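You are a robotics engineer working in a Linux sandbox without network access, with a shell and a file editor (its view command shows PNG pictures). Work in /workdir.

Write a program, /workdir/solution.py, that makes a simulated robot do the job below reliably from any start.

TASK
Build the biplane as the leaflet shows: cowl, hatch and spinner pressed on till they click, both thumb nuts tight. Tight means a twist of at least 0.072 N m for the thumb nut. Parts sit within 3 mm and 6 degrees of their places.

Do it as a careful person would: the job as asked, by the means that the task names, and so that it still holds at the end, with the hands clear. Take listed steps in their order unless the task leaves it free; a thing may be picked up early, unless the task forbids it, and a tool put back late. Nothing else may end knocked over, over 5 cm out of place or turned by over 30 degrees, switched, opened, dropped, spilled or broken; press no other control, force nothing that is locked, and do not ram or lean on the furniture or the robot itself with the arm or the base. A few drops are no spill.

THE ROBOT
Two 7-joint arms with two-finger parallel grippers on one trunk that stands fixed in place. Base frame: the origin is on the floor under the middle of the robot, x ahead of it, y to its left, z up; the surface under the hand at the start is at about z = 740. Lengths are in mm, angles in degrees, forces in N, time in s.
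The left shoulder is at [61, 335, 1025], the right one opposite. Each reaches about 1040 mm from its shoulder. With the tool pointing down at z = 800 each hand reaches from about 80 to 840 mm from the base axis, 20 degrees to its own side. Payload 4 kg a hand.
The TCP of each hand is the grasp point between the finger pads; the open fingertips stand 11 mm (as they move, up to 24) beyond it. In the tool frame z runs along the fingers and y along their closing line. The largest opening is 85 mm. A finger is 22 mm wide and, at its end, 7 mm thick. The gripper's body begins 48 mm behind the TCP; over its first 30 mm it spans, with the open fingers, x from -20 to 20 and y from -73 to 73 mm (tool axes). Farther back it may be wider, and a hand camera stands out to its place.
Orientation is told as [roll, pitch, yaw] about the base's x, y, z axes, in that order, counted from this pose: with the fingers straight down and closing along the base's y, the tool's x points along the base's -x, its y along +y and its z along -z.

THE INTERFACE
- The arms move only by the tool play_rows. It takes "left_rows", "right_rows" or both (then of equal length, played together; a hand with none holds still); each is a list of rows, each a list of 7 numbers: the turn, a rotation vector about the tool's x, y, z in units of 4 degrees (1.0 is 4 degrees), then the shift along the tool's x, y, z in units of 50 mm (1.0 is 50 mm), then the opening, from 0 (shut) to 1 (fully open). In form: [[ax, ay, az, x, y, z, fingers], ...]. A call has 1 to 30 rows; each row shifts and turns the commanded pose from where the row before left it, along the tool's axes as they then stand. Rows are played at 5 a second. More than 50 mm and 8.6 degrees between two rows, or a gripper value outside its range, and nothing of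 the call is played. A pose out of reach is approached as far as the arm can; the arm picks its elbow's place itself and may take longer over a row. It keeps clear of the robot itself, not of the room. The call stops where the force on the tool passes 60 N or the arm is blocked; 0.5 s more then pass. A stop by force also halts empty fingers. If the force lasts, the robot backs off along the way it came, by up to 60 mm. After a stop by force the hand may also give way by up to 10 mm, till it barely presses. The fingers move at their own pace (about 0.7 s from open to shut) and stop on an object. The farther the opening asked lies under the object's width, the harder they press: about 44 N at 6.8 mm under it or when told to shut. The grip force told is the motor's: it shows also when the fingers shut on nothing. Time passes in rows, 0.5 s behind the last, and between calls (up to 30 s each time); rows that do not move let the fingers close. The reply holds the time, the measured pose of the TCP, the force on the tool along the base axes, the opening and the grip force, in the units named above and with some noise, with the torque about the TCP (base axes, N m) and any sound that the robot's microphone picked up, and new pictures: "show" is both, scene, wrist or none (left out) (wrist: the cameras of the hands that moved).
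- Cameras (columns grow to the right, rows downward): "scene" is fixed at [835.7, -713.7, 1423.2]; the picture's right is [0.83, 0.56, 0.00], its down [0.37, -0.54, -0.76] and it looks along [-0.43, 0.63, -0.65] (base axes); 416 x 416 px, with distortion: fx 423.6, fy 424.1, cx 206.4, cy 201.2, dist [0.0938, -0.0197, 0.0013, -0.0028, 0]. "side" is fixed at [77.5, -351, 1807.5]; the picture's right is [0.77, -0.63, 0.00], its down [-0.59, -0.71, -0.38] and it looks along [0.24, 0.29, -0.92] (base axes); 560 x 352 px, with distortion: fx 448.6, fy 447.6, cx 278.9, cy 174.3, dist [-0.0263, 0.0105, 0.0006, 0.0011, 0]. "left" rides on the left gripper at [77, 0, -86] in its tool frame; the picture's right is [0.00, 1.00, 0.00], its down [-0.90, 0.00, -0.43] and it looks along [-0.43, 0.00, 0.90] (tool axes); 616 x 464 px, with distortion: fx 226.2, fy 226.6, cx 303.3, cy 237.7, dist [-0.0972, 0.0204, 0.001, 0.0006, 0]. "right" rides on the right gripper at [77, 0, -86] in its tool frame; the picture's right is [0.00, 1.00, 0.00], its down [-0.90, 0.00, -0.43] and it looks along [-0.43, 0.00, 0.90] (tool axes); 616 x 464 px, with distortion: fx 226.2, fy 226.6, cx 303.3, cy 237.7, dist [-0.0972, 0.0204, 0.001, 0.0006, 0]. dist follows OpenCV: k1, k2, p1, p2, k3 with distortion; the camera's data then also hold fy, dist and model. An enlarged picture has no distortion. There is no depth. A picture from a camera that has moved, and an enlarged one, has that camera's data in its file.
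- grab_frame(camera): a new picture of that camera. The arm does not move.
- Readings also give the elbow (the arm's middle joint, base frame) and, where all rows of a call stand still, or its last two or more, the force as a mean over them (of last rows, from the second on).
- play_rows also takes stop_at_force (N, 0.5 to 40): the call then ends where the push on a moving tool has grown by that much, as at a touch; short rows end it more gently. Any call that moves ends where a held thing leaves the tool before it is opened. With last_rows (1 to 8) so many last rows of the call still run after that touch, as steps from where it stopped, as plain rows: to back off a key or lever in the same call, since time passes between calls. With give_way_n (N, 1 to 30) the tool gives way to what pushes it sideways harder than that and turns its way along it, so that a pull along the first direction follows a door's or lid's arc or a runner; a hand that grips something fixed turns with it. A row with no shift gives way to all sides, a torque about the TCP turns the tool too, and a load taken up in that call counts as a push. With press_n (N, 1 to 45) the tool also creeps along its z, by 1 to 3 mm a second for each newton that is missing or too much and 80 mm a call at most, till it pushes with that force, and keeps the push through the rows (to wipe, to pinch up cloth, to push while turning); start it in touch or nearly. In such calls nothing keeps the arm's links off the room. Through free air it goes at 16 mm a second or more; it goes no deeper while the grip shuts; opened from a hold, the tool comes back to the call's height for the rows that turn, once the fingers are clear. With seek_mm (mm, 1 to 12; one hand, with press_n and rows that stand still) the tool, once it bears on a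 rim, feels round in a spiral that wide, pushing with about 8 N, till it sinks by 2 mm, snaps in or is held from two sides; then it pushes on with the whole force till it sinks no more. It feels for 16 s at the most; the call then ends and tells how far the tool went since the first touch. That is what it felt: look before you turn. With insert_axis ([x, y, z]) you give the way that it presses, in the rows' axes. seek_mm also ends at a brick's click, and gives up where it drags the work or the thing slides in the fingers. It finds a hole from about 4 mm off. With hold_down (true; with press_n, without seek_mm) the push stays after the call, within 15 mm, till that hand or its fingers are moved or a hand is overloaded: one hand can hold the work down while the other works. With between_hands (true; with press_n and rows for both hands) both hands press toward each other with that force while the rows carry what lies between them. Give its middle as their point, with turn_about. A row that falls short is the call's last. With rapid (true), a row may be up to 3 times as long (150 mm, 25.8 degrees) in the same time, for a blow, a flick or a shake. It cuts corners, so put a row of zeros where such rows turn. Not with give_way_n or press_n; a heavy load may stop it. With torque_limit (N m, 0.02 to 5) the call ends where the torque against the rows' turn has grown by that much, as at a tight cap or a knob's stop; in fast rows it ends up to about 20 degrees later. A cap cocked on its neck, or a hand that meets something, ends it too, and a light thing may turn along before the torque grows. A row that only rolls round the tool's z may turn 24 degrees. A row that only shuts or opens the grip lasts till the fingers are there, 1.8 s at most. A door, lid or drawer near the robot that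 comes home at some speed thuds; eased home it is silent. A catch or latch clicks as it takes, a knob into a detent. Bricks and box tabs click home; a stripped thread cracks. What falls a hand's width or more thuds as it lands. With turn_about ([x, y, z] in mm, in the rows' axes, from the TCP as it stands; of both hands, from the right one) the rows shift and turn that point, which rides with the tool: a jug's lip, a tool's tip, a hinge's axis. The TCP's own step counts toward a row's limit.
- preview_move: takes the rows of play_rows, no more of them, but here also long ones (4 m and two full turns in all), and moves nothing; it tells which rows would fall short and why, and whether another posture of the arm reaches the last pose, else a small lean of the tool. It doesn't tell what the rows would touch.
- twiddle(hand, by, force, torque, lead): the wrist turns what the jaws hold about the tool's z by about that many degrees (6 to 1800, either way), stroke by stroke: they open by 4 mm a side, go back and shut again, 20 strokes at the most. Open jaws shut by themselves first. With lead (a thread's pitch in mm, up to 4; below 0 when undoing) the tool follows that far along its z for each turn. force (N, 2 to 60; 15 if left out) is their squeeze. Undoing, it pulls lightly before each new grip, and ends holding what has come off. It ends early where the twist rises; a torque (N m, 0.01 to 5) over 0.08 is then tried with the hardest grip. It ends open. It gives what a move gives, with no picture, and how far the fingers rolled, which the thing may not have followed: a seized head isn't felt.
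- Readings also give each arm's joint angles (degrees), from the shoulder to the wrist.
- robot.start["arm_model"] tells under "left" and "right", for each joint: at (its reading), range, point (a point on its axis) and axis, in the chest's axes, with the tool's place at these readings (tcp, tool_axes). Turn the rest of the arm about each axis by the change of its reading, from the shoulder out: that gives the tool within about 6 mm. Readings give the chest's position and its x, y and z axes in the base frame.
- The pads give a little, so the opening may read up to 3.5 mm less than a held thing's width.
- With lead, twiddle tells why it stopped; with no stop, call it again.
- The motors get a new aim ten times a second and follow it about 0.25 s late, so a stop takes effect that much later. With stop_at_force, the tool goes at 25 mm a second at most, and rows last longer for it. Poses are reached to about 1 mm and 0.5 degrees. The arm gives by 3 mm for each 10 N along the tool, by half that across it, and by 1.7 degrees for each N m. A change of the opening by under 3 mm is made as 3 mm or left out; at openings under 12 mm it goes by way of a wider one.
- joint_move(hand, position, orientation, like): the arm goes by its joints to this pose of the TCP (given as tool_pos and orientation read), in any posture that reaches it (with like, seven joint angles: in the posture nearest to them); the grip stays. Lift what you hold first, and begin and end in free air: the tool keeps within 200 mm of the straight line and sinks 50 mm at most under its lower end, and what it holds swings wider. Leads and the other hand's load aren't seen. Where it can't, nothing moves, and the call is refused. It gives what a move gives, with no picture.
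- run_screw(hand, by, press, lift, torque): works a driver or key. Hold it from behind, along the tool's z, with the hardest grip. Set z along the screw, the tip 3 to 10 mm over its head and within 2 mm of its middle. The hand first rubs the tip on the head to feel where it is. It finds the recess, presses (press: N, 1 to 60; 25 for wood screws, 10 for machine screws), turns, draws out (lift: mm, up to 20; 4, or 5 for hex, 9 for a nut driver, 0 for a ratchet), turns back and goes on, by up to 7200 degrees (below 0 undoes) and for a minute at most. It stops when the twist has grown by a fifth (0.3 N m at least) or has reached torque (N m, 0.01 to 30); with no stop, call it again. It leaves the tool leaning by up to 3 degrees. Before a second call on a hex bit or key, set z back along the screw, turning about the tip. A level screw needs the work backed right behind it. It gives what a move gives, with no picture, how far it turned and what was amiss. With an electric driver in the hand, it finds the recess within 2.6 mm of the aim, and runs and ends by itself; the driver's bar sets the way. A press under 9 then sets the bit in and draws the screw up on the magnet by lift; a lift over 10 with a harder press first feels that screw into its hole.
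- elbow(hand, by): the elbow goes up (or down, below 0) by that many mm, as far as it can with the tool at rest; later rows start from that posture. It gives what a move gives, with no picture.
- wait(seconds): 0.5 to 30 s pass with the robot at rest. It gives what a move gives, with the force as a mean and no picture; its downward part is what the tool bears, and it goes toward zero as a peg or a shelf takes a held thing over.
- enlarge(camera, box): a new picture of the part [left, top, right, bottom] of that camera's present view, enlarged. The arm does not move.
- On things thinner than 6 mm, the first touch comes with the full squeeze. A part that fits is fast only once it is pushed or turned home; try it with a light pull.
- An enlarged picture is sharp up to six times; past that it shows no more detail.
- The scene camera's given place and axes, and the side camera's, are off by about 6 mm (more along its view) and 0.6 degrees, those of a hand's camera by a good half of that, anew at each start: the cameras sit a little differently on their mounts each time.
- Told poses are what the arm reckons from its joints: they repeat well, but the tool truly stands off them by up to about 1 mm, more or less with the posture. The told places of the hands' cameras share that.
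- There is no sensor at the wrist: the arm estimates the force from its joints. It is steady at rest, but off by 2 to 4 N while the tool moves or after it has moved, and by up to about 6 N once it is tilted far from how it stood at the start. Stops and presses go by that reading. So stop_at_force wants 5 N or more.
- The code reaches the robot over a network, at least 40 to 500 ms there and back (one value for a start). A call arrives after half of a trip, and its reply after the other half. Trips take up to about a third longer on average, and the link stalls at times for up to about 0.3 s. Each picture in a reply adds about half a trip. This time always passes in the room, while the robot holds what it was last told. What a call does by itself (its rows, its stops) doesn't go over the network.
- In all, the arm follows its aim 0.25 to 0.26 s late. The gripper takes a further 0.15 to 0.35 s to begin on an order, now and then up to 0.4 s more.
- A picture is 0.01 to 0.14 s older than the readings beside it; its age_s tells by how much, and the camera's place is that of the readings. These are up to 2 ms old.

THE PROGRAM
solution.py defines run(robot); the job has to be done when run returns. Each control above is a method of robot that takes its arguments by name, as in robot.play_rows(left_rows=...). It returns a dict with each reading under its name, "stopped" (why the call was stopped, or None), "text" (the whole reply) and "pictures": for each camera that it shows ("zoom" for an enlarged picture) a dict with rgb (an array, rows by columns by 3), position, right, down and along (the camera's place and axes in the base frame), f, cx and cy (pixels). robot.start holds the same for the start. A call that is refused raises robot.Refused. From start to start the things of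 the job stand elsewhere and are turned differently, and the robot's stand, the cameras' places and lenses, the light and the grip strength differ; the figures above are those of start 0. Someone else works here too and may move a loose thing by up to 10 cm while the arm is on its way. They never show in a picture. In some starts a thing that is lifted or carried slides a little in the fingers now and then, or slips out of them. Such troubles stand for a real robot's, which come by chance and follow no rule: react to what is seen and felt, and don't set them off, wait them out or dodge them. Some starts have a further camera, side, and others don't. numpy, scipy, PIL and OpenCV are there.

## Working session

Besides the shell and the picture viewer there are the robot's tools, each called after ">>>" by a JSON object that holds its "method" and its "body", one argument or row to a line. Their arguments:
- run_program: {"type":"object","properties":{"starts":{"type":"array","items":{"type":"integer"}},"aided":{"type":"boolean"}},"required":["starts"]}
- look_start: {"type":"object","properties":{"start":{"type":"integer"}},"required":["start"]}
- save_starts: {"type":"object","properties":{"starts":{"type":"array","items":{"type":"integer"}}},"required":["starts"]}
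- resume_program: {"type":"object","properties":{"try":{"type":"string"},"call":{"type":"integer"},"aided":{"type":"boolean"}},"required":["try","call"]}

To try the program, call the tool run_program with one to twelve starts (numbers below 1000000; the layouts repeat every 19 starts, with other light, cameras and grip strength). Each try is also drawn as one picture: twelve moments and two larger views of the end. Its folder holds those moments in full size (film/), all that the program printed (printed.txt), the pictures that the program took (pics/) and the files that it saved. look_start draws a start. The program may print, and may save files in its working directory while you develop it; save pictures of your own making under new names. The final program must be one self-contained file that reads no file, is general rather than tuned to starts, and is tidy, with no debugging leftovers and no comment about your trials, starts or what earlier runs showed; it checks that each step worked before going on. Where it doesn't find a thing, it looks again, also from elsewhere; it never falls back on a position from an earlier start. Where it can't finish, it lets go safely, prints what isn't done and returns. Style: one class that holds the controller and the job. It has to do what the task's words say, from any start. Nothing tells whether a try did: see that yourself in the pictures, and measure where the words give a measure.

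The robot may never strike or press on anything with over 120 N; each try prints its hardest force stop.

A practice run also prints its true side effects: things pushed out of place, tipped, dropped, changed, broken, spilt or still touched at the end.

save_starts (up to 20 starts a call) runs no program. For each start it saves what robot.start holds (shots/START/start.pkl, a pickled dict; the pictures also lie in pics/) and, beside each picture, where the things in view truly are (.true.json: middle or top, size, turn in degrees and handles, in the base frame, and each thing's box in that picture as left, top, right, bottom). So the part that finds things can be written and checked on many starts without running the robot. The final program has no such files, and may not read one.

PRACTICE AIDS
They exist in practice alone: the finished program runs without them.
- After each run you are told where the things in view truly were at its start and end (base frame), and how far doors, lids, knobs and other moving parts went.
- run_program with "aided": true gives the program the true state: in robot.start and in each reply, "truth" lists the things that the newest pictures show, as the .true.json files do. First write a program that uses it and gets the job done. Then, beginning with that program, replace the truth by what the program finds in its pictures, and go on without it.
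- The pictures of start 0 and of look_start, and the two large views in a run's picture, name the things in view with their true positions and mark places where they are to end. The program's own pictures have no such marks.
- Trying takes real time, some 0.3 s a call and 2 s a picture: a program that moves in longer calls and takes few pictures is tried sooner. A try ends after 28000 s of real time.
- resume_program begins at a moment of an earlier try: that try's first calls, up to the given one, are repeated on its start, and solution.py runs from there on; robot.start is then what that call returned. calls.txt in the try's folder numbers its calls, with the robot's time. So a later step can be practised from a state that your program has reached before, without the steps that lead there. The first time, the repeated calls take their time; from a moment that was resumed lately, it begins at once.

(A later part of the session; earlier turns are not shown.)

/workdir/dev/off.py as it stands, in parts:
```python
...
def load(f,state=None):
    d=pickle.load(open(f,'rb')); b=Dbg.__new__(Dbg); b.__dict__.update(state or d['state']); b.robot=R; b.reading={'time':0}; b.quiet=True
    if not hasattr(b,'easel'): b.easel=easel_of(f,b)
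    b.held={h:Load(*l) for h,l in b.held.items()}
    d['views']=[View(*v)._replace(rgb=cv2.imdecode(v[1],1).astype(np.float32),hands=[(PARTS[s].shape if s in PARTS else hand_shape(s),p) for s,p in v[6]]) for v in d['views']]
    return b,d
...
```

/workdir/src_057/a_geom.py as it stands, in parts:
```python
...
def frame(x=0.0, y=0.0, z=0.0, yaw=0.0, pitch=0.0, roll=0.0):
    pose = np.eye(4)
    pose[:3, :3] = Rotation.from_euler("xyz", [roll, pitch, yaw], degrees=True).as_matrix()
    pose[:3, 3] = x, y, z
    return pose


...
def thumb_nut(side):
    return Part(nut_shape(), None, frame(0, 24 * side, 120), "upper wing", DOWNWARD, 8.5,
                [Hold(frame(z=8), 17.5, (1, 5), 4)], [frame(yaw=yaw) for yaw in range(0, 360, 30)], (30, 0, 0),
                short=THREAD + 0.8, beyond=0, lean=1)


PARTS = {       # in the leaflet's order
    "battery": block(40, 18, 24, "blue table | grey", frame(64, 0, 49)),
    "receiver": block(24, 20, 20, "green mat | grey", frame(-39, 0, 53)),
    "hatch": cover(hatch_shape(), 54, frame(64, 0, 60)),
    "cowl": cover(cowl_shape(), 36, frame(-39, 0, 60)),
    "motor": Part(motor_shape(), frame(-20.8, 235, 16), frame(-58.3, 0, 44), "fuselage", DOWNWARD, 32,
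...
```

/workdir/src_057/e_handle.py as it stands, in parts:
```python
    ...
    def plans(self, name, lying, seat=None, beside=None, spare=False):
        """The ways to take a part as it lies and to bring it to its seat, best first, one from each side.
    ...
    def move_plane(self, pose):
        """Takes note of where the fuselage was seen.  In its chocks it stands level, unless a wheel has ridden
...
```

```bash
cd /workdir && cat mk.sh && ./mk.sh && wc solution.py && (python3 -m pyflakes solution.py || true) && sed -n 1,240p src/a_geom.py
```

```text
#!/bin/bash
cd /workdir; if [ -z "$1" ]; then cat src/*.py > solution.py; else cat src/*.py dev/debug.py $1 > solution.py; fi; python3 -m py_compile solution.py
  2283  15209 122482 solution.py
"""Builds the biplane kit as its leaflet shows.

Every part is found by fitting a model of its edges to the hand cameras' pictures: before it is
gripped, again in the fingers, and once more after it has been let go on the plane.

Poses are 4 x 4 matrices, lengths are in mm and angles in degrees.  The board's frame has its origin
on the mat under the middle of the two wing studs, x towards the plane's tail and z up.  A part's own
frame has the board's axes when the part sits on the plane.
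"""
from collections import namedtuple
from contextlib import suppress
from functools import lru_cache
from itertools import islice, product, takewhile

import cv2
import numpy as np
from scipy.linalg import null_space
from scipy.ndimage import gaussian_filter1d
from scipy.optimize import least_squares
from scipy.spatial import ConvexHull, Delaunay
from scipy.spatial.transform import Rotation

inv = np.linalg.inv
norm = np.linalg.norm


# ---------------------------------------------------------------------------------------- poses

def frame(x=0.0, y=0.0, z=0.0, yaw=0.0, pitch=0.0, roll=0.0):
    pose = np.eye(4)
    pose[:3, :3] = Rotation.from_euler("xyz", [roll, pitch, yaw], degrees=True).as_matrix()
    pose[:3, 3] = x, y, z
    return pose


def from_step(step):
    """The pose of a shift and a rotation vector, six numbers."""
    pose = np.eye(4)
    pose[:3, :3] = Rotation.from_rotvec(step[3:], degrees=True).as_matrix()
    pose[:3, 3] = step[:3]
    return pose


def to_step(pose):
    return np.r_[pose[:3, 3], Rotation.from_matrix(pose[:3, :3]).as_rotvec(degrees=True)]


def apply(pose, points):
    return np.asarray(points, float) @ pose[:3, :3].T + pose[:3, 3]


def shifted(pose, shift):
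    """The pose moved along the axes of the frame that it is given in."""
    return frame(*shift) @ pose


def raised(pose, height):
    return shifted(pose, (0, 0, height))


def wrap(angle):
    return (angle + 180) % 360 - 180


def heading(pose):
    """The turn of a pose about the vertical, with its lean taken out."""
    return np.degrees(np.arctan2(pose[1, 0] - pose[0, 1], pose[0, 0] + pose[1, 1]))


def levelled(pose):
    return frame(*pose[:3, 3], heading(pose))


def angle_between(a, b):
    return np.degrees(np.arccos(np.clip(np.dot(a, b), -1, 1)))


DOWN = frame(pitch=180)     # the tool with its fingers straight down, closing along y


def path(start, goal, step, turn, spin=None):
    """The tool's poses along a straight line, turning by spin about the vertical (the short way if None)."""
    if spin is None:
        spin = wrap(heading(goal @ DOWN) - heading(start @ DOWN))
    lean = to_step(inv(frame(yaw=spin) @ start) @ goal)[3:]
    shift = goal[:3, 3] - start[:3, 3]
    count = int(max(1, np.ceil(norm(shift) / step), np.ceil((abs(spin) + norm(lean)) / turn)))
    shares = np.linspace(0, 1, count + 1)
    poses = np.array([frame(yaw=spin * share) @ start @ from_step(np.r_[0, 0, 0, lean * share]) for share in shares])
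    poses[:, :3, 3] = start[:3, 3] + np.outer(shares, shift)
    return poses


# --------------------------------------------------------------------------------------- shapes

# edges: sharp edges and printed lines; rounds: point clouds of curved bodies, seen by their
# outlines; bodies, solids: the corners and the face planes of convex bodies, which hide things and are
# in the hand's way; corners: those of all bodies; points: these and more along the edges; tints: its
# colours, before a "|" those that it is looked for by.
Shape = namedtuple("Shape", "edges rounds bodies solids corners points tints")

# The logarithms of red and of blue over green, less those of the mat.
TINTS = {"mat": (0, 0), "table": (0.08, 0.32), "grey": (0.2, 0.13), "wood": (0.32, -0.12), "gold": (0.33, -0.55),
         "yellow": (0.42, -1.15), "red": (1.05, -0.1), "green": (-0.22, -0.28), "blue": (-0.1, 0.58)}


def shape(edges=(), rounds=(), bodies=(), tints=" ".join(TINTS)):
    solids = [np.unique(ConvexHull(body).equations.round(4), axis=0) for body in bodies]
    edges = np.concatenate(edges) if len(edges) else np.zeros((0, 2, 3))
    along = np.linspace(edges[:, 0], edges[:, 1], 12).reshape(-1, 3)
    return Shape(edges, list(rounds), bodies, solids, np.concatenate(bodies), np.concatenate([*bodies, along]), tints)


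def line(points, closed=False):
    points = np.array(points, float)
    segments = np.stack([points, np.roll(points, -1, axis=0)], axis=1)
    return segments if closed else segments[:-1]


def rect(x0, x1, y0, y1, z):
    return line([(x0, y0, z), (x1, y0, z), (x1, y1, z), (x0, y1, z)], True)


def box(x0, x1, y0, y1, z0, z1):
    return np.array(list(product((x0, x1), (y0, y1), (z0, z1))), float)


def ring(centre, radius, axis=2, count=24):
    angles = (np.arange(count) + 0.5) * 2 * np.pi / count
    points = np.zeros((count, 3))
    points[:, [i for i in range(3) if i != axis]] = np.c_[np.cos(angles), np.sin(angles)]
    return points * radius * (1 + 3.3 / count ** 2) + centre


def circle(centre, radius, axis=2, count=24):
    return line(ring(centre, radius, axis, count), True)


def turned(profile, axis, centre=(0, 0, 0), count=24):
    """A round body from (place along the axis, radius) pairs."""
    return np.concatenate([ring(centre + np.eye(3)[axis] * at, r, axis, count) for at, r in profile])


def prism(outline, axis, low, high):
    """The corners of an outline drawn out along an axis."""
    return np.concatenate([np.insert(np.array(outline, float), axis, at, axis=1) for at in (low, high)])


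def prism_edges(outline, axis, low, high):
    near, far = np.split(prism(outline, axis, low, high), 2)
    return np.concatenate([line(near, True), line(far, True), np.stack([near, far], axis=1)])


def mirrored(points):
    """The points and their mirror images in y."""
    return np.concatenate([points, np.array(points) * (1, -1, 1)])


def both_sides(bodies):
    return bodies + [body * (1, -1, 1) for body in bodies]


def fingertip(width):
    """How far the fingertips stand beyond the TCP at this opening."""
    return 24.3 + 57.15 * (np.sqrt(1 - (width / 114.3 - 0.09) ** 2) - 0.996)


def hand_boxes(width):
    """The gripper at this opening, with its camera and wrist, in the tool's frame."""
    half, tip = width / 2, fingertip(width)
    finger = [(-11, 11, half, half + 7.5, tip - 37.5, tip),
              (-11.5, 11.5, half + 4, half + 13.5, tip - 40, tip - 5),
              (-15, 15, max(half - 4, 0), half + 31, -50, tip - 38),
              (-20, 20, 0, max(half + 32, 62), -95, -48)]
    other = [(x0, x1, -y1, -y0, z0, z1) for x0, x1, y0, y1, z0, z1 in finger]
    return finger + other + [(-56, 40, -40, 40, -170, -80), (64, 101, -24, 24, -120, -79),
                             (-48, 84, -48, 48, -260, -120)]


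@lru_cache
def hand_shape(width, count=8):
    """The gripper's shape; with a count of None also that of its camera and wrist."""
    return shape(bodies=[box(*limits) for limits in hand_boxes(width)[:count]])


@lru_cache
def hand_points(width):
    """Points on the hand's surface, closest together on the fingers."""
    clouds = []
    for limits in hand_boxes(width):
        spacing = 3 if limits[5] > -10 else 8
        axes = [np.linspace(a, b, int((b - a) / spacing) + 2) for a, b in np.reshape(limits, (3, 2))]
        grid = np.stack(np.meshgrid(*axes), axis=-1).reshape(-1, 3)
        clouds.append(grid[((grid == limits[::2]) | (grid == limits[1::2])).any(axis=1)])
    return np.concatenate(clouds)


def hands_apart(one, other, margin=2.5):
    """Whether two hands with these grips on one part can both open."""
    points = apply(one.tool, hand_points(round(one.width) + 10))
    return all(clearance(points, [(hand_shape(round(other.width) + gap, None), other.tool)], 3) >= margin
               for gap in (0, 16))


def points_of(things):
    return np.concatenate([apply(pose, body.points) for body, pose in things])


def hidden(points, eye, things):
    """Which of the points cannot be seen from the eye for the (shape, pose) things."""
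    result = np.zeros(len(points), bool)
    for body, pose in things:
        back = inv(pose)
        local = apply(back, points)
        rays = apply(back, eye) - local
        for planes in body.solids:
            outside = local @ planes[:, :3].T + planes[:, 3] + 0.25
            slope = rays @ planes[:, :3].T
            slope[np.abs(slope) < 1e-9] = 1e-9
            crossing = -outside / slope
            enter = np.where(slope < 0, crossing, 0).max(axis=1)
            leave = np.where(slope > 0, crossing, 1).min(axis=1)
            result |= np.maximum(enter, 0) < np.minimum(leave, 1)
    return result


def clearance(points, things, enough=25.0):
    """The least distance from the points to the (shape, pose) things; below 0 inside one."""
    least = enough
    for body, pose in things:
        local = apply(inv(pose), points)
        near = (local > body.corners.min(axis=0) - enough) & (local < body.corners.max(axis=0) + enough)
        local = local[near.all(axis=1)]
        for planes in body.solids if len(local) else ():
            least = min(least, (local @ planes[:, :3].T + planes[:, 3]).max(axis=1).min())
    return least


# -------------------------------------------------------------------------------------- the kit
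python3.13: No module named pyflakes
```

>>> {"method": "run_program", "body": {
  "starts": [1000,1001,1002,1003,1004,1005,1006,1007,1008,1009,1010,1011]
}}

```text
start 1000: the program ran to its end; ended at 1649 s after 836 calls; force stops 0; side effects: none; picture: runs/059_start1000/film.png
truly, at the start (base frame, mm): lower wing middle [593.0, 282.0, 768.0], turned -90.0 degrees; lower wing middle [513.0, -311.0, 768.0], turned -90.0 degrees; wing strut middle [526.0, 120.0, 799.0], turned -90.0 degrees; wing strut middle [526.0, -150.0, 799.0], turned -90.0 degrees; upper wing middle [593.0, -255.0, 768.0], turned -90.0 degrees; tailplane middle [514.0, 290.0, 766.0], turned -90.0 degrees; tail fin middle [595.0, 164.0, 781.0], turned -90.0 degrees; micro receiver middle [317.0, 114.0, 762.0], turned 171.0 degrees; two-cell battery middle [514.0, -193.0, 764.0], turned -141.0 degrees; nose motor middle [387.0, 220.0, 768.0], turned -90.0 degrees; small propeller middle [409.0, 320.0, 782.0], turned -90.0 degrees; thumb nut middle [413.0, -210.0, 758.0], turned 132.0 degrees; thumb nut middle [309.0, -355.0, 758.0], turned -85.0 degrees; top cowl middle [360.0, 337.0, 761.0], turned 149.0 degrees; canopy hatch middle [416.0, -271.0, 766.0], turned -121.0 degrees; spinner cone middle [369.0, -355.0, 781.0], turned -90.0 degrees
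truly, at the end (base frame, mm): lower wing middle [434.0, 63.0, 779.0], turned -90.0 degrees; lower wing middle [435.0, -90.0, 779.0], turned -90.0 degrees; wing strut middle [429.0, 95.0, 822.0], turned -90.0 degrees; wing strut middle [431.0, -123.0, 822.0], turned -90.0 degrees; upper wing middle [435.0, -14.0, 868.0], turned -90.0 degrees; tailplane middle [593.0, -13.0, 814.0], turned -89.0 degrees; tail fin middle [598.0, -13.0, 834.0], turned -90.0 degrees; micro receiver middle [391.0, -14.0, 815.0], turned 90.0 degrees; two-cell battery middle [493.0, -13.0, 813.0], turned 90.0 degrees; nose motor middle [350.0, -14.0, 796.0], turned -90.0 degrees; small propeller middle [338.0, -14.0, 795.0], turned -90.0 degrees; thumb nut middle [430.0, -38.0, 878.0], turned -162.0 degrees; thumb nut middle [429.0, 10.0, 878.0], turned -111.0 degrees; top cowl middle [391.0, -14.0, 821.0], turned 90.0 degrees; canopy hatch middle [494.0, -13.0, 826.0], turned 90.0 degrees; spinner cone middle [325.0, -14.0, 795.0], turned 90.0 degrees
spinner: the spinner lies askew in the fingers
The biplane is built.

start 1001: the program ran to its end; ended at 1591 s after 785 calls; force stops 0; side effects: none; picture: runs/059_start1001/film.png
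truly, at the start (base frame, mm): lower wing middle [593.0, 431.0, 768.0], turned -90.0 degrees; lower wing middle [513.0, -161.0, 768.0], turned -90.0 degrees; wing strut middle [526.0, 270.0, 799.0], turned -90.0 degrees; wing strut middle [526.0, 0.0, 799.0], turned -90.0 degrees; upper wing middle [593.0, -105.0, 768.0], turned -90.0 degrees; tailplane middle [514.0, 440.0, 766.0], turned -90.0 degrees; tail fin middle [596.0, 314.0, 781.0], turned -90.0 degrees; micro receiver middle [449.0, 505.0, 762.0], turned -3.0 degrees; two-cell battery middle [282.0, -143.0, 764.0], turned 24.0 degrees; nose motor middle [387.0, 370.0, 768.0], turned -90.0 degrees; small propeller middle [409.0, 470.0, 782.0], turned -90.0 degrees; thumb nut middle [470.0, -50.0, 758.0], turned 123.0 degrees; thumb nut middle [378.0, -171.0, 758.0], turned -134.0 degrees; top cowl middle [344.0, 490.0, 761.0], turned -51.0 degrees; canopy hatch middle [375.0, -83.0, 766.0], turned -177.0 degrees; spinner cone middle [369.0, -205.0, 781.0], turned -90.0 degrees
truly, at the end (base frame, mm): lower wing middle [435.0, 212.0, 779.0], turned -90.0 degrees; lower wing middle [436.0, 59.0, 780.0], turned -90.0 degrees; wing strut middle [430.0, 245.0, 822.0], turned -90.0 degrees; wing strut middle [432.0, 27.0, 823.0], turned -90.0 degrees; upper wing middle [436.0, 136.0, 868.0], turned -90.0 degrees; tailplane middle [594.0, 137.0, 815.0], turned -89.0 degrees; tail fin middle [599.0, 137.0, 835.0], turned -90.0 degrees; micro receiver middle [391.0, 136.0, 815.0], turned -90.0 degrees; two-cell battery middle [495.0, 136.0, 813.0], turned -90.0 degrees; nose motor middle [351.0, 135.0, 796.0], turned -90.0 degrees; small propeller middle [339.0, 135.0, 795.0], turned -90.0 degrees; thumb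 nut middle [431.0, 112.0, 879.0], turned 68.0 degrees; thumb nut middle [430.0, 160.0, 878.0], turned 121.0 degrees; top cowl middle [391.0, 136.0, 821.0], turned -90.0 degrees; canopy hatch middle [494.0, 136.0, 826.0], turned 90.0 degrees; spinner cone middle [326.0, 135.0, 795.0], turned -90.0 degrees
The biplane is built.

start 1002: the program ran to its end; ended at 1719 s after 783 calls; force stops 0; side effects: none; picture: runs/059_start1002/film.png
truly, at the start (base frame, mm): lower wing middle [593.0, 332.0, 768.0], turned -90.0 degrees; lower wing middle [513.0, -261.0, 768.0], turned -90.0 degrees; wing strut middle [526.0, 170.0, 799.0], turned -90.0 degrees; wing strut middle [526.0, -100.0, 799.0], turned -90.0 degrees; upper wing middle [593.0, -205.0, 768.0], turned -90.0 degrees; tailplane middle [514.0, 340.0, 766.0], turned -90.0 degrees; tail fin middle [595.0, 214.0, 781.0], turned -90.0 degrees; micro receiver middle [378.0, 366.0, 762.0], turned -38.0 degrees; two-cell battery middle [435.0, -254.0, 764.0], turned 97.0 degrees; nose motor middle [387.0, 270.0, 768.0], turned -90.0 degrees; small propeller middle [409.0, 370.0, 782.0], turned -90.0 degrees; thumb nut middle [396.0, -166.0, 758.0], turned -56.0 degrees; thumb nut middle [334.0, -235.0, 758.0], turned -109.0 degrees; top cowl middle [326.0, 93.0, 761.0], turned 0.0 degrees; canopy hatch middle [328.0, -175.0, 766.0], turned 111.0 degrees; spinner cone middle [369.0, -305.0, 781.0], turned -90.0 degrees
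truly, at the end (base frame, mm): lower wing middle [434.0, 113.0, 779.0], turned -90.0 degrees; lower wing middle [435.0, -40.0, 779.0], turned -90.0 degrees; wing strut middle [429.0, 145.0, 822.0], turned -90.0 degrees; wing strut middle [430.0, -72.0, 822.0], turned -90.0 degrees; upper wing middle [435.0, 36.0, 868.0], turned -90.0 degrees; tailplane middle [593.0, 37.0, 814.0], turned -90.0 degrees; tail fin middle [598.0, 37.0, 834.0], turned -90.0 degrees; micro receiver middle [391.0, 37.0, 815.0], turned -90.0 degrees; two-cell battery middle [494.0, 37.0, 813.0], turned 90.0 degrees; nose motor middle [350.0, 37.0, 796.0], turned -90.0 degrees; small propeller middle [338.0, 37.0, 795.0], turned -90.0 degrees; thumb nut middle [430.0, 12.0, 878.0], turned -99.0 degrees; thumb nut middle [430.0, 60.0, 878.0], turned -153.0 degrees; top cowl middle [391.0, 36.0, 821.0], turned 90.0 degrees; canopy hatch middle [494.0, 36.0, 826.0], turned 90.0 degrees; spinner cone middle [325.0, 37.0, 795.0], turned -90.0 degrees
The biplane is built.

start 1003: the program ran to its end; ended at 1640 s after 782 calls; force stops 0; side effects: none; picture: runs/059_start1003/film.png
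truly, at the start (base frame, mm): lower wing middle [643.0, 332.0, 768.0], turned -90.0 degrees; lower wing middle [563.0, -261.0, 768.0], turned -90.0 degrees; wing strut middle [576.0, 170.0, 799.0], turned -90.0 degrees; wing strut middle [576.0, -100.0, 799.0], turned -90.0 degrees; upper wing middle [643.0, -205.0, 768.0], turned -90.0 degrees; tailplane middle [564.0, 340.0, 766.0], turned -90.0 degrees; tail fin middle [645.0, 214.0, 781.0], turned -90.0 degrees; micro receiver middle [339.0, 103.0, 762.0], turned -92.0 degrees; two-cell battery middle [355.0, -141.0, 764.0], turned 8.0 degrees; nose motor middle [437.0, 270.0, 768.0], turned -90.0 degrees; small propeller middle [459.0, 370.0, 782.0], turned -90.0 degrees; thumb nut middle [397.0, -292.0, 758.0], turned 141.0 degrees; thumb nut middle [488.0, -299.0, 758.0], turned 6.0 degrees; top cowl middle [384.0, 194.0, 761.0], turned 177.0 degrees; canopy hatch middle [509.0, -113.0, 766.0], turned 110.0 degrees; spinner cone middle [419.0, -305.0, 781.0], turned -90.0 degrees
truly, at the end (base frame, mm): lower wing middle [484.0, 112.0, 779.0], turned -90.0 degrees; lower wing middle [484.0, -41.0, 779.0], turned -90.0 degrees; wing strut middle [478.0, 144.0, 822.0], turned -90.0 degrees; wing strut middle [479.0, -74.0, 822.0], turned -90.0 degrees; upper wing middle [483.0, 35.0, 868.0], turned -90.0 degrees; tailplane middle [642.0, 36.0, 814.0], turned -90.0 degrees; tail fin middle [647.0, 36.0, 834.0], turned -90.0 degrees; micro receiver middle [440.0, 35.0, 815.0], turned -90.0 degrees; two-cell battery middle [543.0, 35.0, 813.0], turned -90.0 degrees; nose motor middle [399.0, 35.0, 796.0], turned -90.0 degrees; small propeller middle [387.0, 35.0, 795.0], turned -90.0 degrees; thumb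 nut middle [479.0, 59.0, 878.0], turned 122.0 degrees; thumb nut middle [479.0, 11.0, 878.0], turned -53.0 degrees; top cowl middle [440.0, 35.0, 821.0], turned 90.0 degrees; canopy hatch middle [543.0, 36.0, 826.0], turned 90.0 degrees; spinner cone middle [374.0, 35.0, 795.0], turned -90.0 degrees
hatch: the hatch is not where it was
The biplane is built.

start 1004: the program ran to its end; ended at 2097 s after 1270 calls; force stops 0; side effects: none; picture: runs/059_start1004/film.png
truly, at the start (base frame, mm): lower wing middle [643.0, 332.0, 768.0], turned -90.0 degrees; lower wing middle [563.0, -261.0, 768.0], turned -90.0 degrees; wing strut middle [576.0, 170.0, 799.0], turned -90.0 degrees; wing strut middle [576.0, -100.0, 799.0], turned -90.0 degrees; upper wing middle [643.0, -205.0, 768.0], turned -90.0 degrees; tailplane middle [564.0, 340.0, 766.0], turned -90.0 degrees; tail fin middle [645.0, 214.0, 781.0], turned -90.0 degrees; micro receiver middle [338.0, 10.0, 762.0], turned -142.0 degrees; two-cell battery middle [352.0, -146.0, 764.0], turned -29.0 degrees; nose motor middle [437.0, 270.0, 768.0], turned -90.0 degrees; small propeller middle [459.0, 370.0, 782.0], turned -90.0 degrees; thumb nut middle [345.0, -286.0, 758.0], turned 54.0 degrees; thumb nut middle [482.0, -251.0, 758.0], turned 41.0 degrees; top cowl middle [634.0, 144.0, 761.0], turned -1.0 degrees; canopy hatch middle [347.0, -211.0, 766.0], turned 14.0 degrees; spinner cone middle [419.0, -305.0, 781.0], turned -90.0 degrees
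truly, at the end (base frame, mm): lower wing middle [483.0, 115.0, 779.0], turned -88.0 degrees; lower wing middle [487.0, -38.0, 781.0], turned -88.0 degrees; wing strut middle [477.0, 148.0, 821.0], turned -89.0 degrees; wing strut middle [484.0, -70.0, 825.0], turned -89.0 degrees; upper wing middle [486.0, 40.0, 869.0], turned -89.0 degrees; tailplane middle [643.0, 43.0, 815.0], turned -88.0 degrees; tail fin middle [648.0, 44.0, 835.0], turned -88.0 degrees; micro receiver middle [441.0, 38.0, 816.0], turned 92.0 degrees; two-cell battery middle [544.0, 41.0, 813.0], turned -88.0 degrees; nose motor middle [401.0, 37.0, 797.0], turned -88.0 degrees; small propeller middle [389.0, 36.0, 796.0], turned -88.0 degrees; thumb nut middle [400.0, -184.0, 758.0], turned 67.0 degrees; thumb nut middle [482.0, -251.0, 758.0], turned 41.0 degrees; top cowl middle [441.0, 38.0, 822.0], turned -89.0 degrees; canopy hatch middle [544.0, 41.0, 826.0], turned -89.0 degrees; spinner cone middle [376.0, 36.0, 796.0], turned -88.0 degrees
right wing: the right wing slipped out of the fingers
left nut: the fingers missed the left nut
Not done: left nut, right nut

start 1005: the program ran to its end; ended at 1426 s after 740 calls; force stops 0; side effects: none; picture: runs/059_start1005/film.png
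truly, at the start (base frame, mm): lower wing middle [593.0, 281.0, 768.0], turned -90.0 degrees; lower wing middle [513.0, -311.0, 768.0], turned -90.0 degrees; wing strut middle [526.0, 120.0, 799.0], turned -90.0 degrees; wing strut middle [526.0, -150.0, 799.0], turned -90.0 degrees; upper wing middle [593.0, -255.0, 768.0], turned -90.0 degrees; tailplane middle [514.0, 290.0, 766.0], turned -90.0 degrees; tail fin middle [596.0, 164.0, 781.0], turned -90.0 degrees; micro receiver middle [356.0, -105.0, 762.0], turned 58.0 degrees; two-cell battery middle [382.0, -177.0, 764.0], turned -82.0 degrees; nose motor middle [387.0, 220.0, 768.0], turned -90.0 degrees; small propeller middle [409.0, 320.0, 782.0], turned -90.0 degrees; thumb nut middle [315.0, -376.0, 758.0], turned -162.0 degrees; thumb nut middle [338.0, -284.0, 758.0], turned 111.0 degrees; top cowl middle [296.0, -91.0, 761.0], turned 30.0 degrees; canopy hatch middle [308.0, -200.0, 766.0], turned -127.0 degrees; spinner cone middle [369.0, -355.0, 781.0], turned -90.0 degrees
truly, at the end (base frame, mm): lower wing middle [435.0, 64.0, 779.0], turned -89.0 degrees; lower wing middle [437.0, -89.0, 781.0], turned -89.0 degrees; wing strut middle [430.0, 97.0, 821.0], turned -89.0 degrees; wing strut middle [433.0, -121.0, 824.0], turned -89.0 degrees; upper wing middle [436.0, -12.0, 868.0], turned -89.0 degrees; tailplane middle [594.0, -9.0, 815.0], turned -89.0 degrees; tail fin middle [599.0, -9.0, 835.0], turned -89.0 degrees; micro receiver middle [392.0, -13.0, 816.0], turned -89.0 degrees; two-cell battery middle [495.0, -11.0, 813.0], turned -89.0 degrees; nose motor middle [351.0, -13.0, 796.0], turned -89.0 degrees; small propeller middle [339.0, -13.0, 796.0], turned -89.0 degrees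; thumb nut middle [431.0, -35.0, 879.0], turned -55.0 degrees; thumb nut middle [430.0, 13.0, 879.0], turned 66.0 degrees; top cowl middle [392.0, -13.0, 822.0], turned -89.0 degrees; canopy hatch middle [495.0, -11.0, 826.0], turned 91.0 degrees; spinner cone middle [326.0, -13.0, 796.0], turned -89.0 degrees
The biplane is built.

start 1006: the program ran to its end; ended at 1585 s after 783 calls; force stops 0; side effects: none; picture: runs/059_start1006/film.png
truly, at the start (base frame, mm): lower wing middle [593.0, 281.0, 768.0], turned -90.0 degrees; lower wing middle [513.0, -311.0, 768.0], turned -90.0 degrees; wing strut middle [526.0, 120.0, 799.0], turned -90.0 degrees; wing strut middle [526.0, -150.0, 799.0], turned -90.0 degrees; upper wing middle [593.0, -255.0, 768.0], turned -90.0 degrees; tailplane middle [514.0, 290.0, 766.0], turned -90.0 degrees; tail fin middle [596.0, 164.0, 781.0], turned -90.0 degrees; micro receiver middle [458.0, 173.0, 762.0], turned -38.0 degrees; two-cell battery middle [505.0, -198.0, 764.0], turned -18.0 degrees; nose motor middle [387.0, 220.0, 768.0], turned -90.0 degrees; small propeller middle [409.0, 320.0, 782.0], turned -90.0 degrees; thumb nut middle [288.0, -223.0, 758.0], turned 56.0 degrees; thumb nut middle [439.0, -185.0, 758.0], turned 12.0 degrees; top cowl middle [531.0, 400.0, 759.0], turned 147.0 degrees; canopy hatch middle [348.0, -172.0, 766.0], turned -112.0 degrees; spinner cone middle [369.0, -355.0, 781.0], turned -90.0 degrees
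truly, at the end (base frame, mm): lower wing middle [434.0, 63.0, 779.0], turned -90.0 degrees; lower wing middle [435.0, -90.0, 779.0], turned -90.0 degrees; wing strut middle [429.0, 94.0, 822.0], turned -90.0 degrees; wing strut middle [431.0, -123.0, 822.0], turned -90.0 degrees; upper wing middle [435.0, -15.0, 868.0], turned -90.0 degrees; tailplane middle [593.0, -14.0, 814.0], turned -90.0 degrees; tail fin middle [598.0, -14.0, 834.0], turned -90.0 degrees; micro receiver middle [391.0, -14.0, 815.0], turned -90.0 degrees; two-cell battery middle [493.0, -14.0, 813.0], turned -90.0 degrees; nose motor middle [350.0, -14.0, 796.0], turned -90.0 degrees; small propeller middle [338.0, -14.0, 795.0], turned -90.0 degrees; thumb nut middle [429.0, 10.0, 878.0], turned 30.0 degrees; thumb nut middle [429.0, -38.0, 878.0], turned -49.0 degrees; top cowl middle [390.0, -14.0, 821.0], turned 90.0 degrees; canopy hatch middle [493.0, -14.0, 826.0], turned 90.0 degrees; spinner cone middle [325.0, -14.0, 795.0], turned -90.0 degrees
The biplane is built.

start 1007: the program ran to its end; ended at 1649 s after 791 calls; force stops 0; side effects: none; picture: runs/059_start1007/film.png
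truly, at the start (base frame, mm): lower wing middle [543.0, 232.0, 768.0], turned -90.0 degrees; lower wing middle [463.0, -361.0, 768.0], turned -90.0 degrees; wing strut middle [476.0, 70.0, 799.0], turned -90.0 degrees; wing strut middle [476.0, -200.0, 799.0], turned -90.0 degrees; upper wing middle [543.0, -305.0, 768.0], turned -90.0 degrees; tailplane middle [464.0, 240.0, 766.0], turned -90.0 degrees; tail fin middle [545.0, 114.0, 781.0], turned -90.0 degrees; micro receiver middle [249.0, 130.0, 762.0], turned 160.0 degrees; two-cell battery middle [358.0, -392.0, 764.0], turned -167.0 degrees; nose motor middle [337.0, 170.0, 768.0], turned -90.0 degrees; small propeller middle [359.0, 270.0, 782.0], turned -90.0 degrees; thumb nut middle [276.0, -262.0, 758.0], turned 121.0 degrees; thumb nut middle [285.0, -307.0, 758.0], turned 47.0 degrees; top cowl middle [555.0, 23.0, 761.0], turned -97.0 degrees; canopy hatch middle [378.0, -231.0, 766.0], turned -68.0 degrees; spinner cone middle [319.0, -405.0, 781.0], turned -90.0 degrees
truly, at the end (base frame, mm): lower wing middle [384.0, 11.0, 779.0], turned -90.0 degrees; lower wing middle [383.0, -142.0, 780.0], turned -91.0 degrees; wing strut middle [379.0, 43.0, 822.0], turned -90.0 degrees; wing strut middle [377.0, -174.0, 823.0], turned -90.0 degrees; upper wing middle [384.0, -66.0, 868.0], turned -90.0 degrees; tailplane middle [541.0, -67.0, 815.0], turned -91.0 degrees; tail fin middle [547.0, -67.0, 835.0], turned -90.0 degrees; micro receiver middle [340.0, -64.0, 815.0], turned 89.0 degrees; two-cell battery middle [442.0, -66.0, 813.0], turned 89.0 degrees; nose motor middle [299.0, -64.0, 796.0], turned -91.0 degrees; small propeller middle [287.0, -64.0, 795.0], turned -91.0 degrees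; thumb nut middle [379.0, -41.0, 878.0], turned 36.0 degrees; thumb nut middle [379.0, -89.0, 879.0], turned -26.0 degrees; top cowl middle [340.0, -65.0, 821.0], turned 89.0 degrees; canopy hatch middle [443.0, -66.0, 826.0], turned -91.0 degrees; spinner cone middle [274.0, -64.0, 795.0], turned -91.0 degrees
left nut: the left nut does not get tight
The biplane is built.

start 1008: the program ran to its end; ended at 1539 s after 768 calls; force stops 0; side effects: none; picture: runs/059_start1008/film.png
truly, at the start (base frame, mm): lower wing middle [593.0, 282.0, 768.0], turned -90.0 degrees; lower wing middle [513.0, -311.0, 768.0], turned -90.0 degrees; wing strut middle [526.0, 120.0, 799.0], turned -90.0 degrees; wing strut middle [526.0, -150.0, 799.0], turned -90.0 degrees; upper wing middle [593.0, -255.0, 768.0], turned -90.0 degrees; tailplane middle [514.0, 290.0, 766.0], turned -90.0 degrees; tail fin middle [595.0, 164.0, 781.0], turned -90.0 degrees; micro receiver middle [367.0, 322.0, 762.0], turned -94.0 degrees; two-cell battery middle [310.0, -184.0, 764.0], turned -42.0 degrees; nose motor middle [387.0, 220.0, 768.0], turned -90.0 degrees; small propeller middle [409.0, 320.0, 782.0], turned -90.0 degrees; thumb nut middle [458.0, -301.0, 758.0], turned 127.0 degrees; thumb nut middle [408.0, -364.0, 758.0], turned 174.0 degrees; top cowl middle [347.0, -110.0, 761.0], turned 33.0 degrees; canopy hatch middle [389.0, -184.0, 766.0], turned -116.0 degrees; spinner cone middle [369.0, -355.0, 781.0], turned -90.0 degrees
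truly, at the end (base frame, mm): lower wing middle [434.0, 63.0, 779.0], turned -90.0 degrees; lower wing middle [434.0, -91.0, 779.0], turned -90.0 degrees; wing strut middle [429.0, 94.0, 822.0], turned -90.0 degrees; wing strut middle [429.0, -123.0, 822.0], turned -90.0 degrees; upper wing middle [434.0, -15.0, 868.0], turned -90.0 degrees; tailplane middle [592.0, -15.0, 814.0], turned -91.0 degrees; tail fin middle [597.0, -15.0, 834.0], turned -90.0 degrees; micro receiver middle [390.0, -14.0, 815.0], turned 90.0 degrees; two-cell battery middle [493.0, -15.0, 813.0], turned -90.0 degrees; nose motor middle [349.0, -14.0, 796.0], turned -90.0 degrees; small propeller middle [337.0, -14.0, 795.0], turned -90.0 degrees; thumb nut middle [429.0, -38.0, 878.0], turned 67.0 degrees; thumb nut middle [429.0, 10.0, 878.0], turned 171.0 degrees; top cowl middle [390.0, -14.0, 821.0], turned -91.0 degrees; canopy hatch middle [493.0, -15.0, 826.0], turned 90.0 degrees; spinner cone middle [324.0, -14.0, 795.0], turned -90.0 degrees
The biplane is built.

start 1009: the program ran to its end; ended at 1959 s after 821 calls; force stops 0; side effects: none; picture: runs/059_start1009/film.png
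truly, at the start (base frame, mm): lower wing middle [593.0, 232.0, 768.0], turned -90.0 degrees; lower wing middle [513.0, -361.0, 768.0], turned -90.0 degrees; wing strut middle [526.0, 70.0, 799.0], turned -90.0 degrees; wing strut middle [526.0, -200.0, 799.0], turned -90.0 degrees; upper wing middle [593.0, -305.0, 768.0], turned -90.0 degrees; tailplane middle [514.0, 240.0, 766.0], turned -90.0 degrees; tail fin middle [595.0, 114.0, 781.0], turned -90.0 degrees; micro receiver middle [464.0, 243.0, 762.0], turned -99.0 degrees; two-cell battery middle [445.0, -238.0, 764.0], turned 111.0 degrees; nose motor middle [387.0, 170.0, 768.0], turned -90.0 degrees; small propeller middle [409.0, 270.0, 782.0], turned -90.0 degrees; thumb nut middle [500.0, -244.0, 758.0], turned 62.0 degrees; thumb nut middle [295.0, -221.0, 758.0], turned 51.0 degrees; top cowl middle [525.0, 143.0, 761.0], turned -97.0 degrees; canopy hatch middle [326.0, -342.0, 766.0], turned -170.0 degrees; spinner cone middle [369.0, -405.0, 781.0], turned -90.0 degrees
truly, at the end (base frame, mm): lower wing middle [434.0, 12.0, 779.0], turned -90.0 degrees; lower wing middle [435.0, -142.0, 779.0], turned -90.0 degrees; wing strut middle [429.0, 43.0, 822.0], turned -90.0 degrees; wing strut middle [431.0, -174.0, 822.0], turned -90.0 degrees; upper wing middle [435.0, -66.0, 868.0], turned -90.0 degrees; tailplane middle [593.0, -65.0, 814.0], turned -90.0 degrees; tail fin middle [599.0, -65.0, 834.0], turned -90.0 degrees; micro receiver middle [391.0, -65.0, 815.0], turned 90.0 degrees; two-cell battery middle [494.0, -65.0, 813.0], turned 90.0 degrees; nose motor middle [350.0, -65.0, 796.0], turned -90.0 degrees; small propeller middle [338.0, -65.0, 795.0], turned -90.0 degrees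; thumb nut middle [430.0, -89.0, 878.0], turned 160.0 degrees; thumb nut middle [430.0, -41.0, 878.0], turned -4.0 degrees; top cowl middle [391.0, -65.0, 821.0], turned 90.0 degrees; canopy hatch middle [494.0, -65.0, 826.0], turned 90.0 degrees; spinner cone middle [325.0, -65.0, 795.0], turned -90.0 degrees
propeller: the propeller does not sit in its place
The biplane is built.

start 1010: the program ran to its end; ended at 1821 s after 929 calls; force stops 0; side effects: none; picture: runs/059_start1010/film.png
truly, at the start (base frame, mm): lower wing middle [593.0, 332.0, 768.0], turned -90.0 degrees; lower wing middle [513.0, -261.0, 768.0], turned -90.0 degrees; wing strut middle [526.0, 170.0, 799.0], turned -90.0 degrees; wing strut middle [526.0, -100.0, 799.0], turned -90.0 degrees; upper wing middle [593.0, -205.0, 768.0], turned -90.0 degrees; tailplane middle [514.0, 340.0, 766.0], turned -90.0 degrees; tail fin middle [595.0, 214.0, 781.0], turned -90.0 degrees; micro receiver middle [367.0, 323.0, 762.0], turned 7.0 degrees; two-cell battery middle [466.0, -109.0, 764.0], turned -52.0 degrees; nose motor middle [387.0, 270.0, 768.0], turned -90.0 degrees; small propeller middle [409.0, 370.0, 782.0], turned -90.0 degrees; thumb nut middle [332.0, -195.0, 758.0], turned -56.0 degrees; thumb nut middle [369.0, -325.0, 758.0], turned 12.0 degrees; top cowl middle [330.0, 90.0, 761.0], turned -98.0 degrees; canopy hatch middle [393.0, -157.0, 766.0], turned -158.0 degrees; spinner cone middle [369.0, -305.0, 781.0], turned -90.0 degrees
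truly, at the end (base frame, mm): lower wing middle [435.0, 113.0, 779.0], turned -90.0 degrees; lower wing middle [436.0, -41.0, 779.0], turned -89.0 degrees; wing strut middle [430.0, 144.0, 822.0], turned 90.0 degrees; wing strut middle [432.0, -74.0, 822.0], turned -90.0 degrees; upper wing middle [435.0, 35.0, 868.0], turned -90.0 degrees; tailplane middle [593.0, 36.0, 814.0], turned -90.0 degrees; tail fin middle [599.0, 36.0, 834.0], turned -90.0 degrees; micro receiver middle [391.0, 35.0, 815.0], turned -90.0 degrees; two-cell battery middle [494.0, 35.0, 813.0], turned -90.0 degrees; nose motor middle [350.0, 35.0, 796.0], turned -90.0 degrees; small propeller middle [339.0, 35.0, 795.0], turned -90.0 degrees; thumb nut middle [430.0, 59.0, 878.0], turned -143.0 degrees; thumb nut middle [430.0, 11.0, 878.0], turned -80.0 degrees; top cowl middle [391.0, 35.0, 821.0], turned -90.0 degrees; canopy hatch middle [494.0, 35.0, 826.0], turned 90.0 degrees; spinner cone middle [325.0, 35.0, 795.0], turned -90.0 degrees
left strut: the left strut slipped out of the fingers
The biplane is built.

start 1011: the program ran to its end; ended at 1792 s after 904 calls; force stops 0; side effects: none; picture: runs/059_start1011/film.png
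truly, at the start (base frame, mm): lower wing middle [593.0, 431.0, 768.0], turned -90.0 degrees; lower wing middle [513.0, -161.0, 768.0], turned -90.0 degrees; wing strut middle [526.0, 270.0, 799.0], turned -90.0 degrees; wing strut middle [526.0, 0.0, 799.0], turned -90.0 degrees; upper wing middle [593.0, -105.0, 768.0], turned -90.0 degrees; tailplane middle [514.0, 440.0, 766.0], turned -90.0 degrees; tail fin middle [596.0, 314.0, 781.0], turned -90.0 degrees; micro receiver middle [279.0, 226.0, 762.0], turned -15.0 degrees; two-cell battery middle [423.0, -78.0, 764.0], turned 139.0 degrees; nose motor middle [387.0, 370.0, 768.0], turned -90.0 degrees; small propeller middle [409.0, 470.0, 782.0], turned -90.0 degrees; thumb nut middle [252.0, -63.0, 746.0], turned 169.0 degrees; thumb nut middle [469.0, -48.0, 758.0], turned -7.0 degrees; top cowl middle [447.0, 533.0, 761.0], turned -117.0 degrees; canopy hatch middle [317.0, -166.0, 766.0], turned 100.0 degrees; spinner cone middle [369.0, -205.0, 781.0], turned -90.0 degrees
truly, at the end (base frame, mm): lower wing middle [433.0, 213.0, 779.0], turned -89.0 degrees; lower wing middle [436.0, 60.0, 779.0], turned -89.0 degrees; wing strut middle [428.0, 246.0, 822.0], turned -89.0 degrees; wing strut middle [432.0, 28.0, 822.0], turned -89.0 degrees; upper wing middle [434.0, 137.0, 868.0], turned -89.0 degrees; tailplane middle [593.0, 137.0, 814.0], turned -90.0 degrees; tail fin middle [598.0, 138.0, 834.0], turned -90.0 degrees; micro receiver middle [391.0, 136.0, 815.0], turned -89.0 degrees; two-cell battery middle [494.0, 137.0, 813.0], turned 90.0 degrees; nose motor middle [350.0, 137.0, 796.0], turned -90.0 degrees; small propeller middle [338.0, 136.0, 795.0], turned -90.0 degrees; thumb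 nut middle [430.0, 113.0, 878.0], turned 66.0 degrees; thumb nut middle [429.0, 161.0, 878.0], turned -37.0 degrees; top cowl middle [390.0, 137.0, 821.0], turned 90.0 degrees; canopy hatch middle [493.0, 137.0, 826.0], turned 90.0 degrees; spinner cone middle [325.0, 136.0, 795.0], turned -90.0 degrees
The biplane is built.
```

```bash
cd /workdir; awk '{print $4}' runs/059_start1004/calls.txt | tail -520 | uniq -c | awk '{printf "%s%s ", $1, substr($2,1,4)}' | cut -c1-900; echo; grep -c twiddle runs/059_start1007/calls.txt runs/059_start1006/calls.txt; grep -n twiddle runs/059_start1007/calls.txt | awk '{printf "%s ",$1}'; ls runs/059_start1004 runs/059_start1004/film
```

```text
3play 1prev 2play 1wait 1play 1wait 2play 1prev 2play 1wait 1enla 1prev 1play 1wait 1enla 1prev 1play 1wait 1enla 5play 1prev 1play 1prev 2play 1wait 1enla 1prev 1play 1wait 1enla 1prev 1play 1prev 2play 1wait 1enla 1prev 1play 1wait 1enla 1prev 1play 1wait 1grab 1prev 2play 1prev 2play 1wait 1enla 1prev 1play 1wait 1enla 1prev 1play 1prev 2play 1wait 1enla 1prev 1play 1wait 1enla 1prev 1play 1prev 1play 1wait 1enla 4play 1prev 2play 1wait 1play 1wait 2play 1prev 1play 1wait 1enla 1prev 1play 1wait 1enla 1prev 1play 1wait 1enla 4play 1prev 2play 1wait 1play 1wait 2play 1prev 1play 1wait 1enla 1prev 1play 1wait 1enla 1prev 2play 1wait 1enla 4play 1prev 2play 1wait 1play 1wait 2play 1prev 2play 1wait 1enla 1prev 1play 1wait 1enla 1prev 1play 1wait 1enla 4play 1prev 2play 1wait 1play 1wait 2play 1prev 1play 1wait 1enla 1prev 1play 1wait 1enla 1prev 2play 1wait 1enla 4play 1prev 2play 1wait 

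runs/059_start1007/calls.txt:14
runs/059_start1006/calls.txt:13
665:665 667:667 669:669 671:671 673:673 675:675 711:711 713:713 756:756 758:758 760:760 762:762 764:764 766:766 runs/059_start1004:
calls.txt
film
film.png
pics
printed.txt
solution.py

runs/059_start1004/film:
00_0s.png
01_51s.png
02_106s.png
03_180s.png
04_301s.png
05_473s.png
06_771s.png
07_955s.png
08_1180s.png
09_1456s.png
10_1794s.png
11_2097s.png
```

View /workdir/runs/059_start1004/film.png

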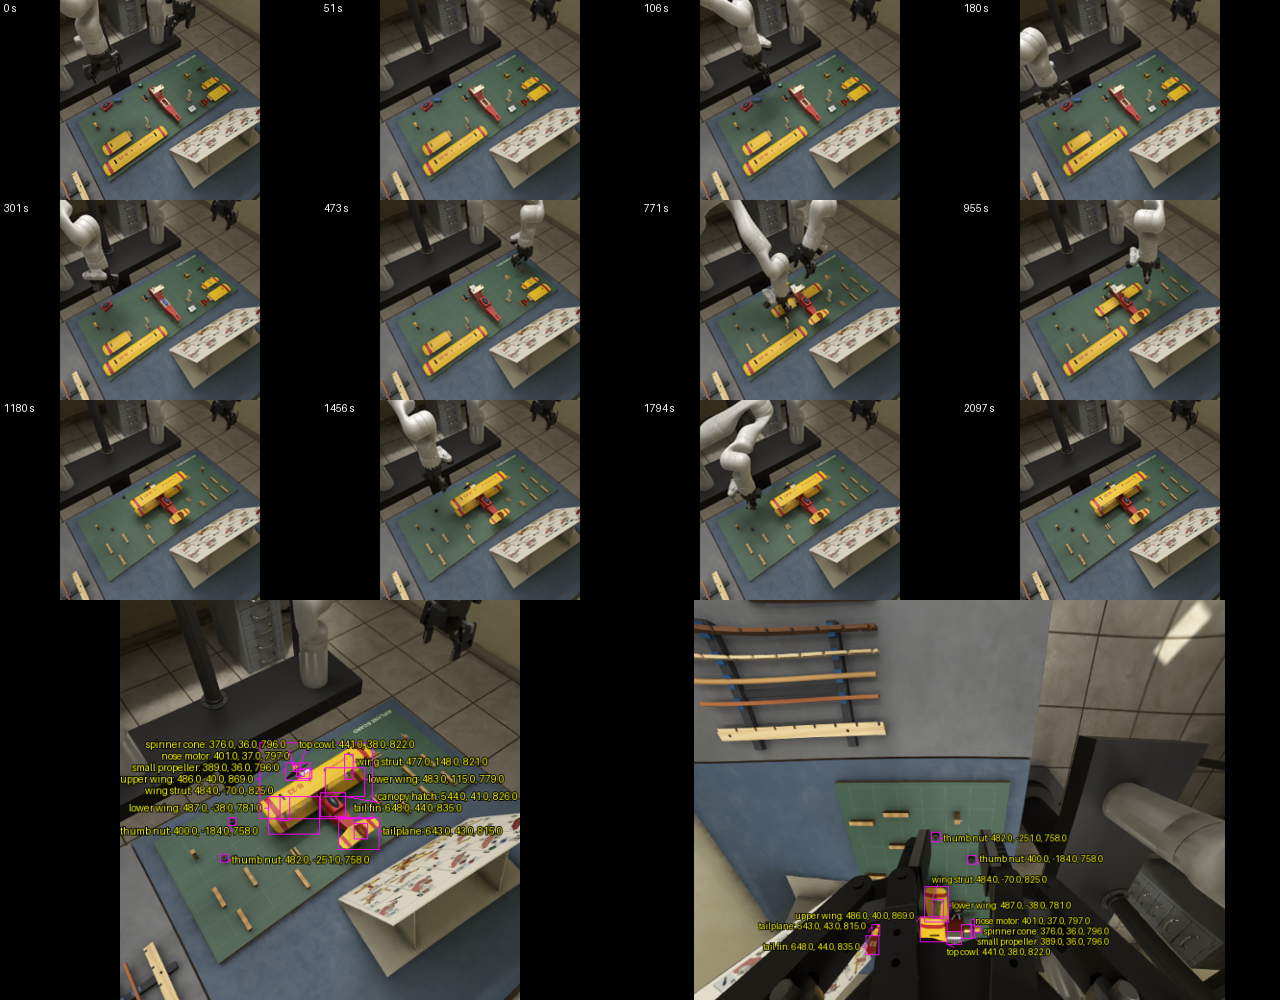

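```bash
cd /workdir && cat > dev/t45.py <<'E'
exec(open('/workdir/dev/off.py').read())
b,d=load(glob.glob('/workdir/runs/057_start258/f208_*.pkl')[0]); b.tried=[]
name='right nut'
pose=b.board@frame(-36,-240,0)
for roll in (0,-1.05,1.45):
    b.move_plane(b.board@frame(0,3,1,1.5,0,roll))
    print(roll,len(list(b.plans(name,pose,b.plane@PARTS[name].seat))))
E
python3 dev/t45.py; sed -i 's/short=THREAD + 0.8, beyond=0, lean=1)/short=THREAD + 0.8, beyond=0, lean=7)/' src/a_geom.py; python3 dev/t45.py; ./mk.sh dev/all.py
```

```text
0 120
-1.05 0
1.45 0
0 120
-1.05 120
1.45 120
```

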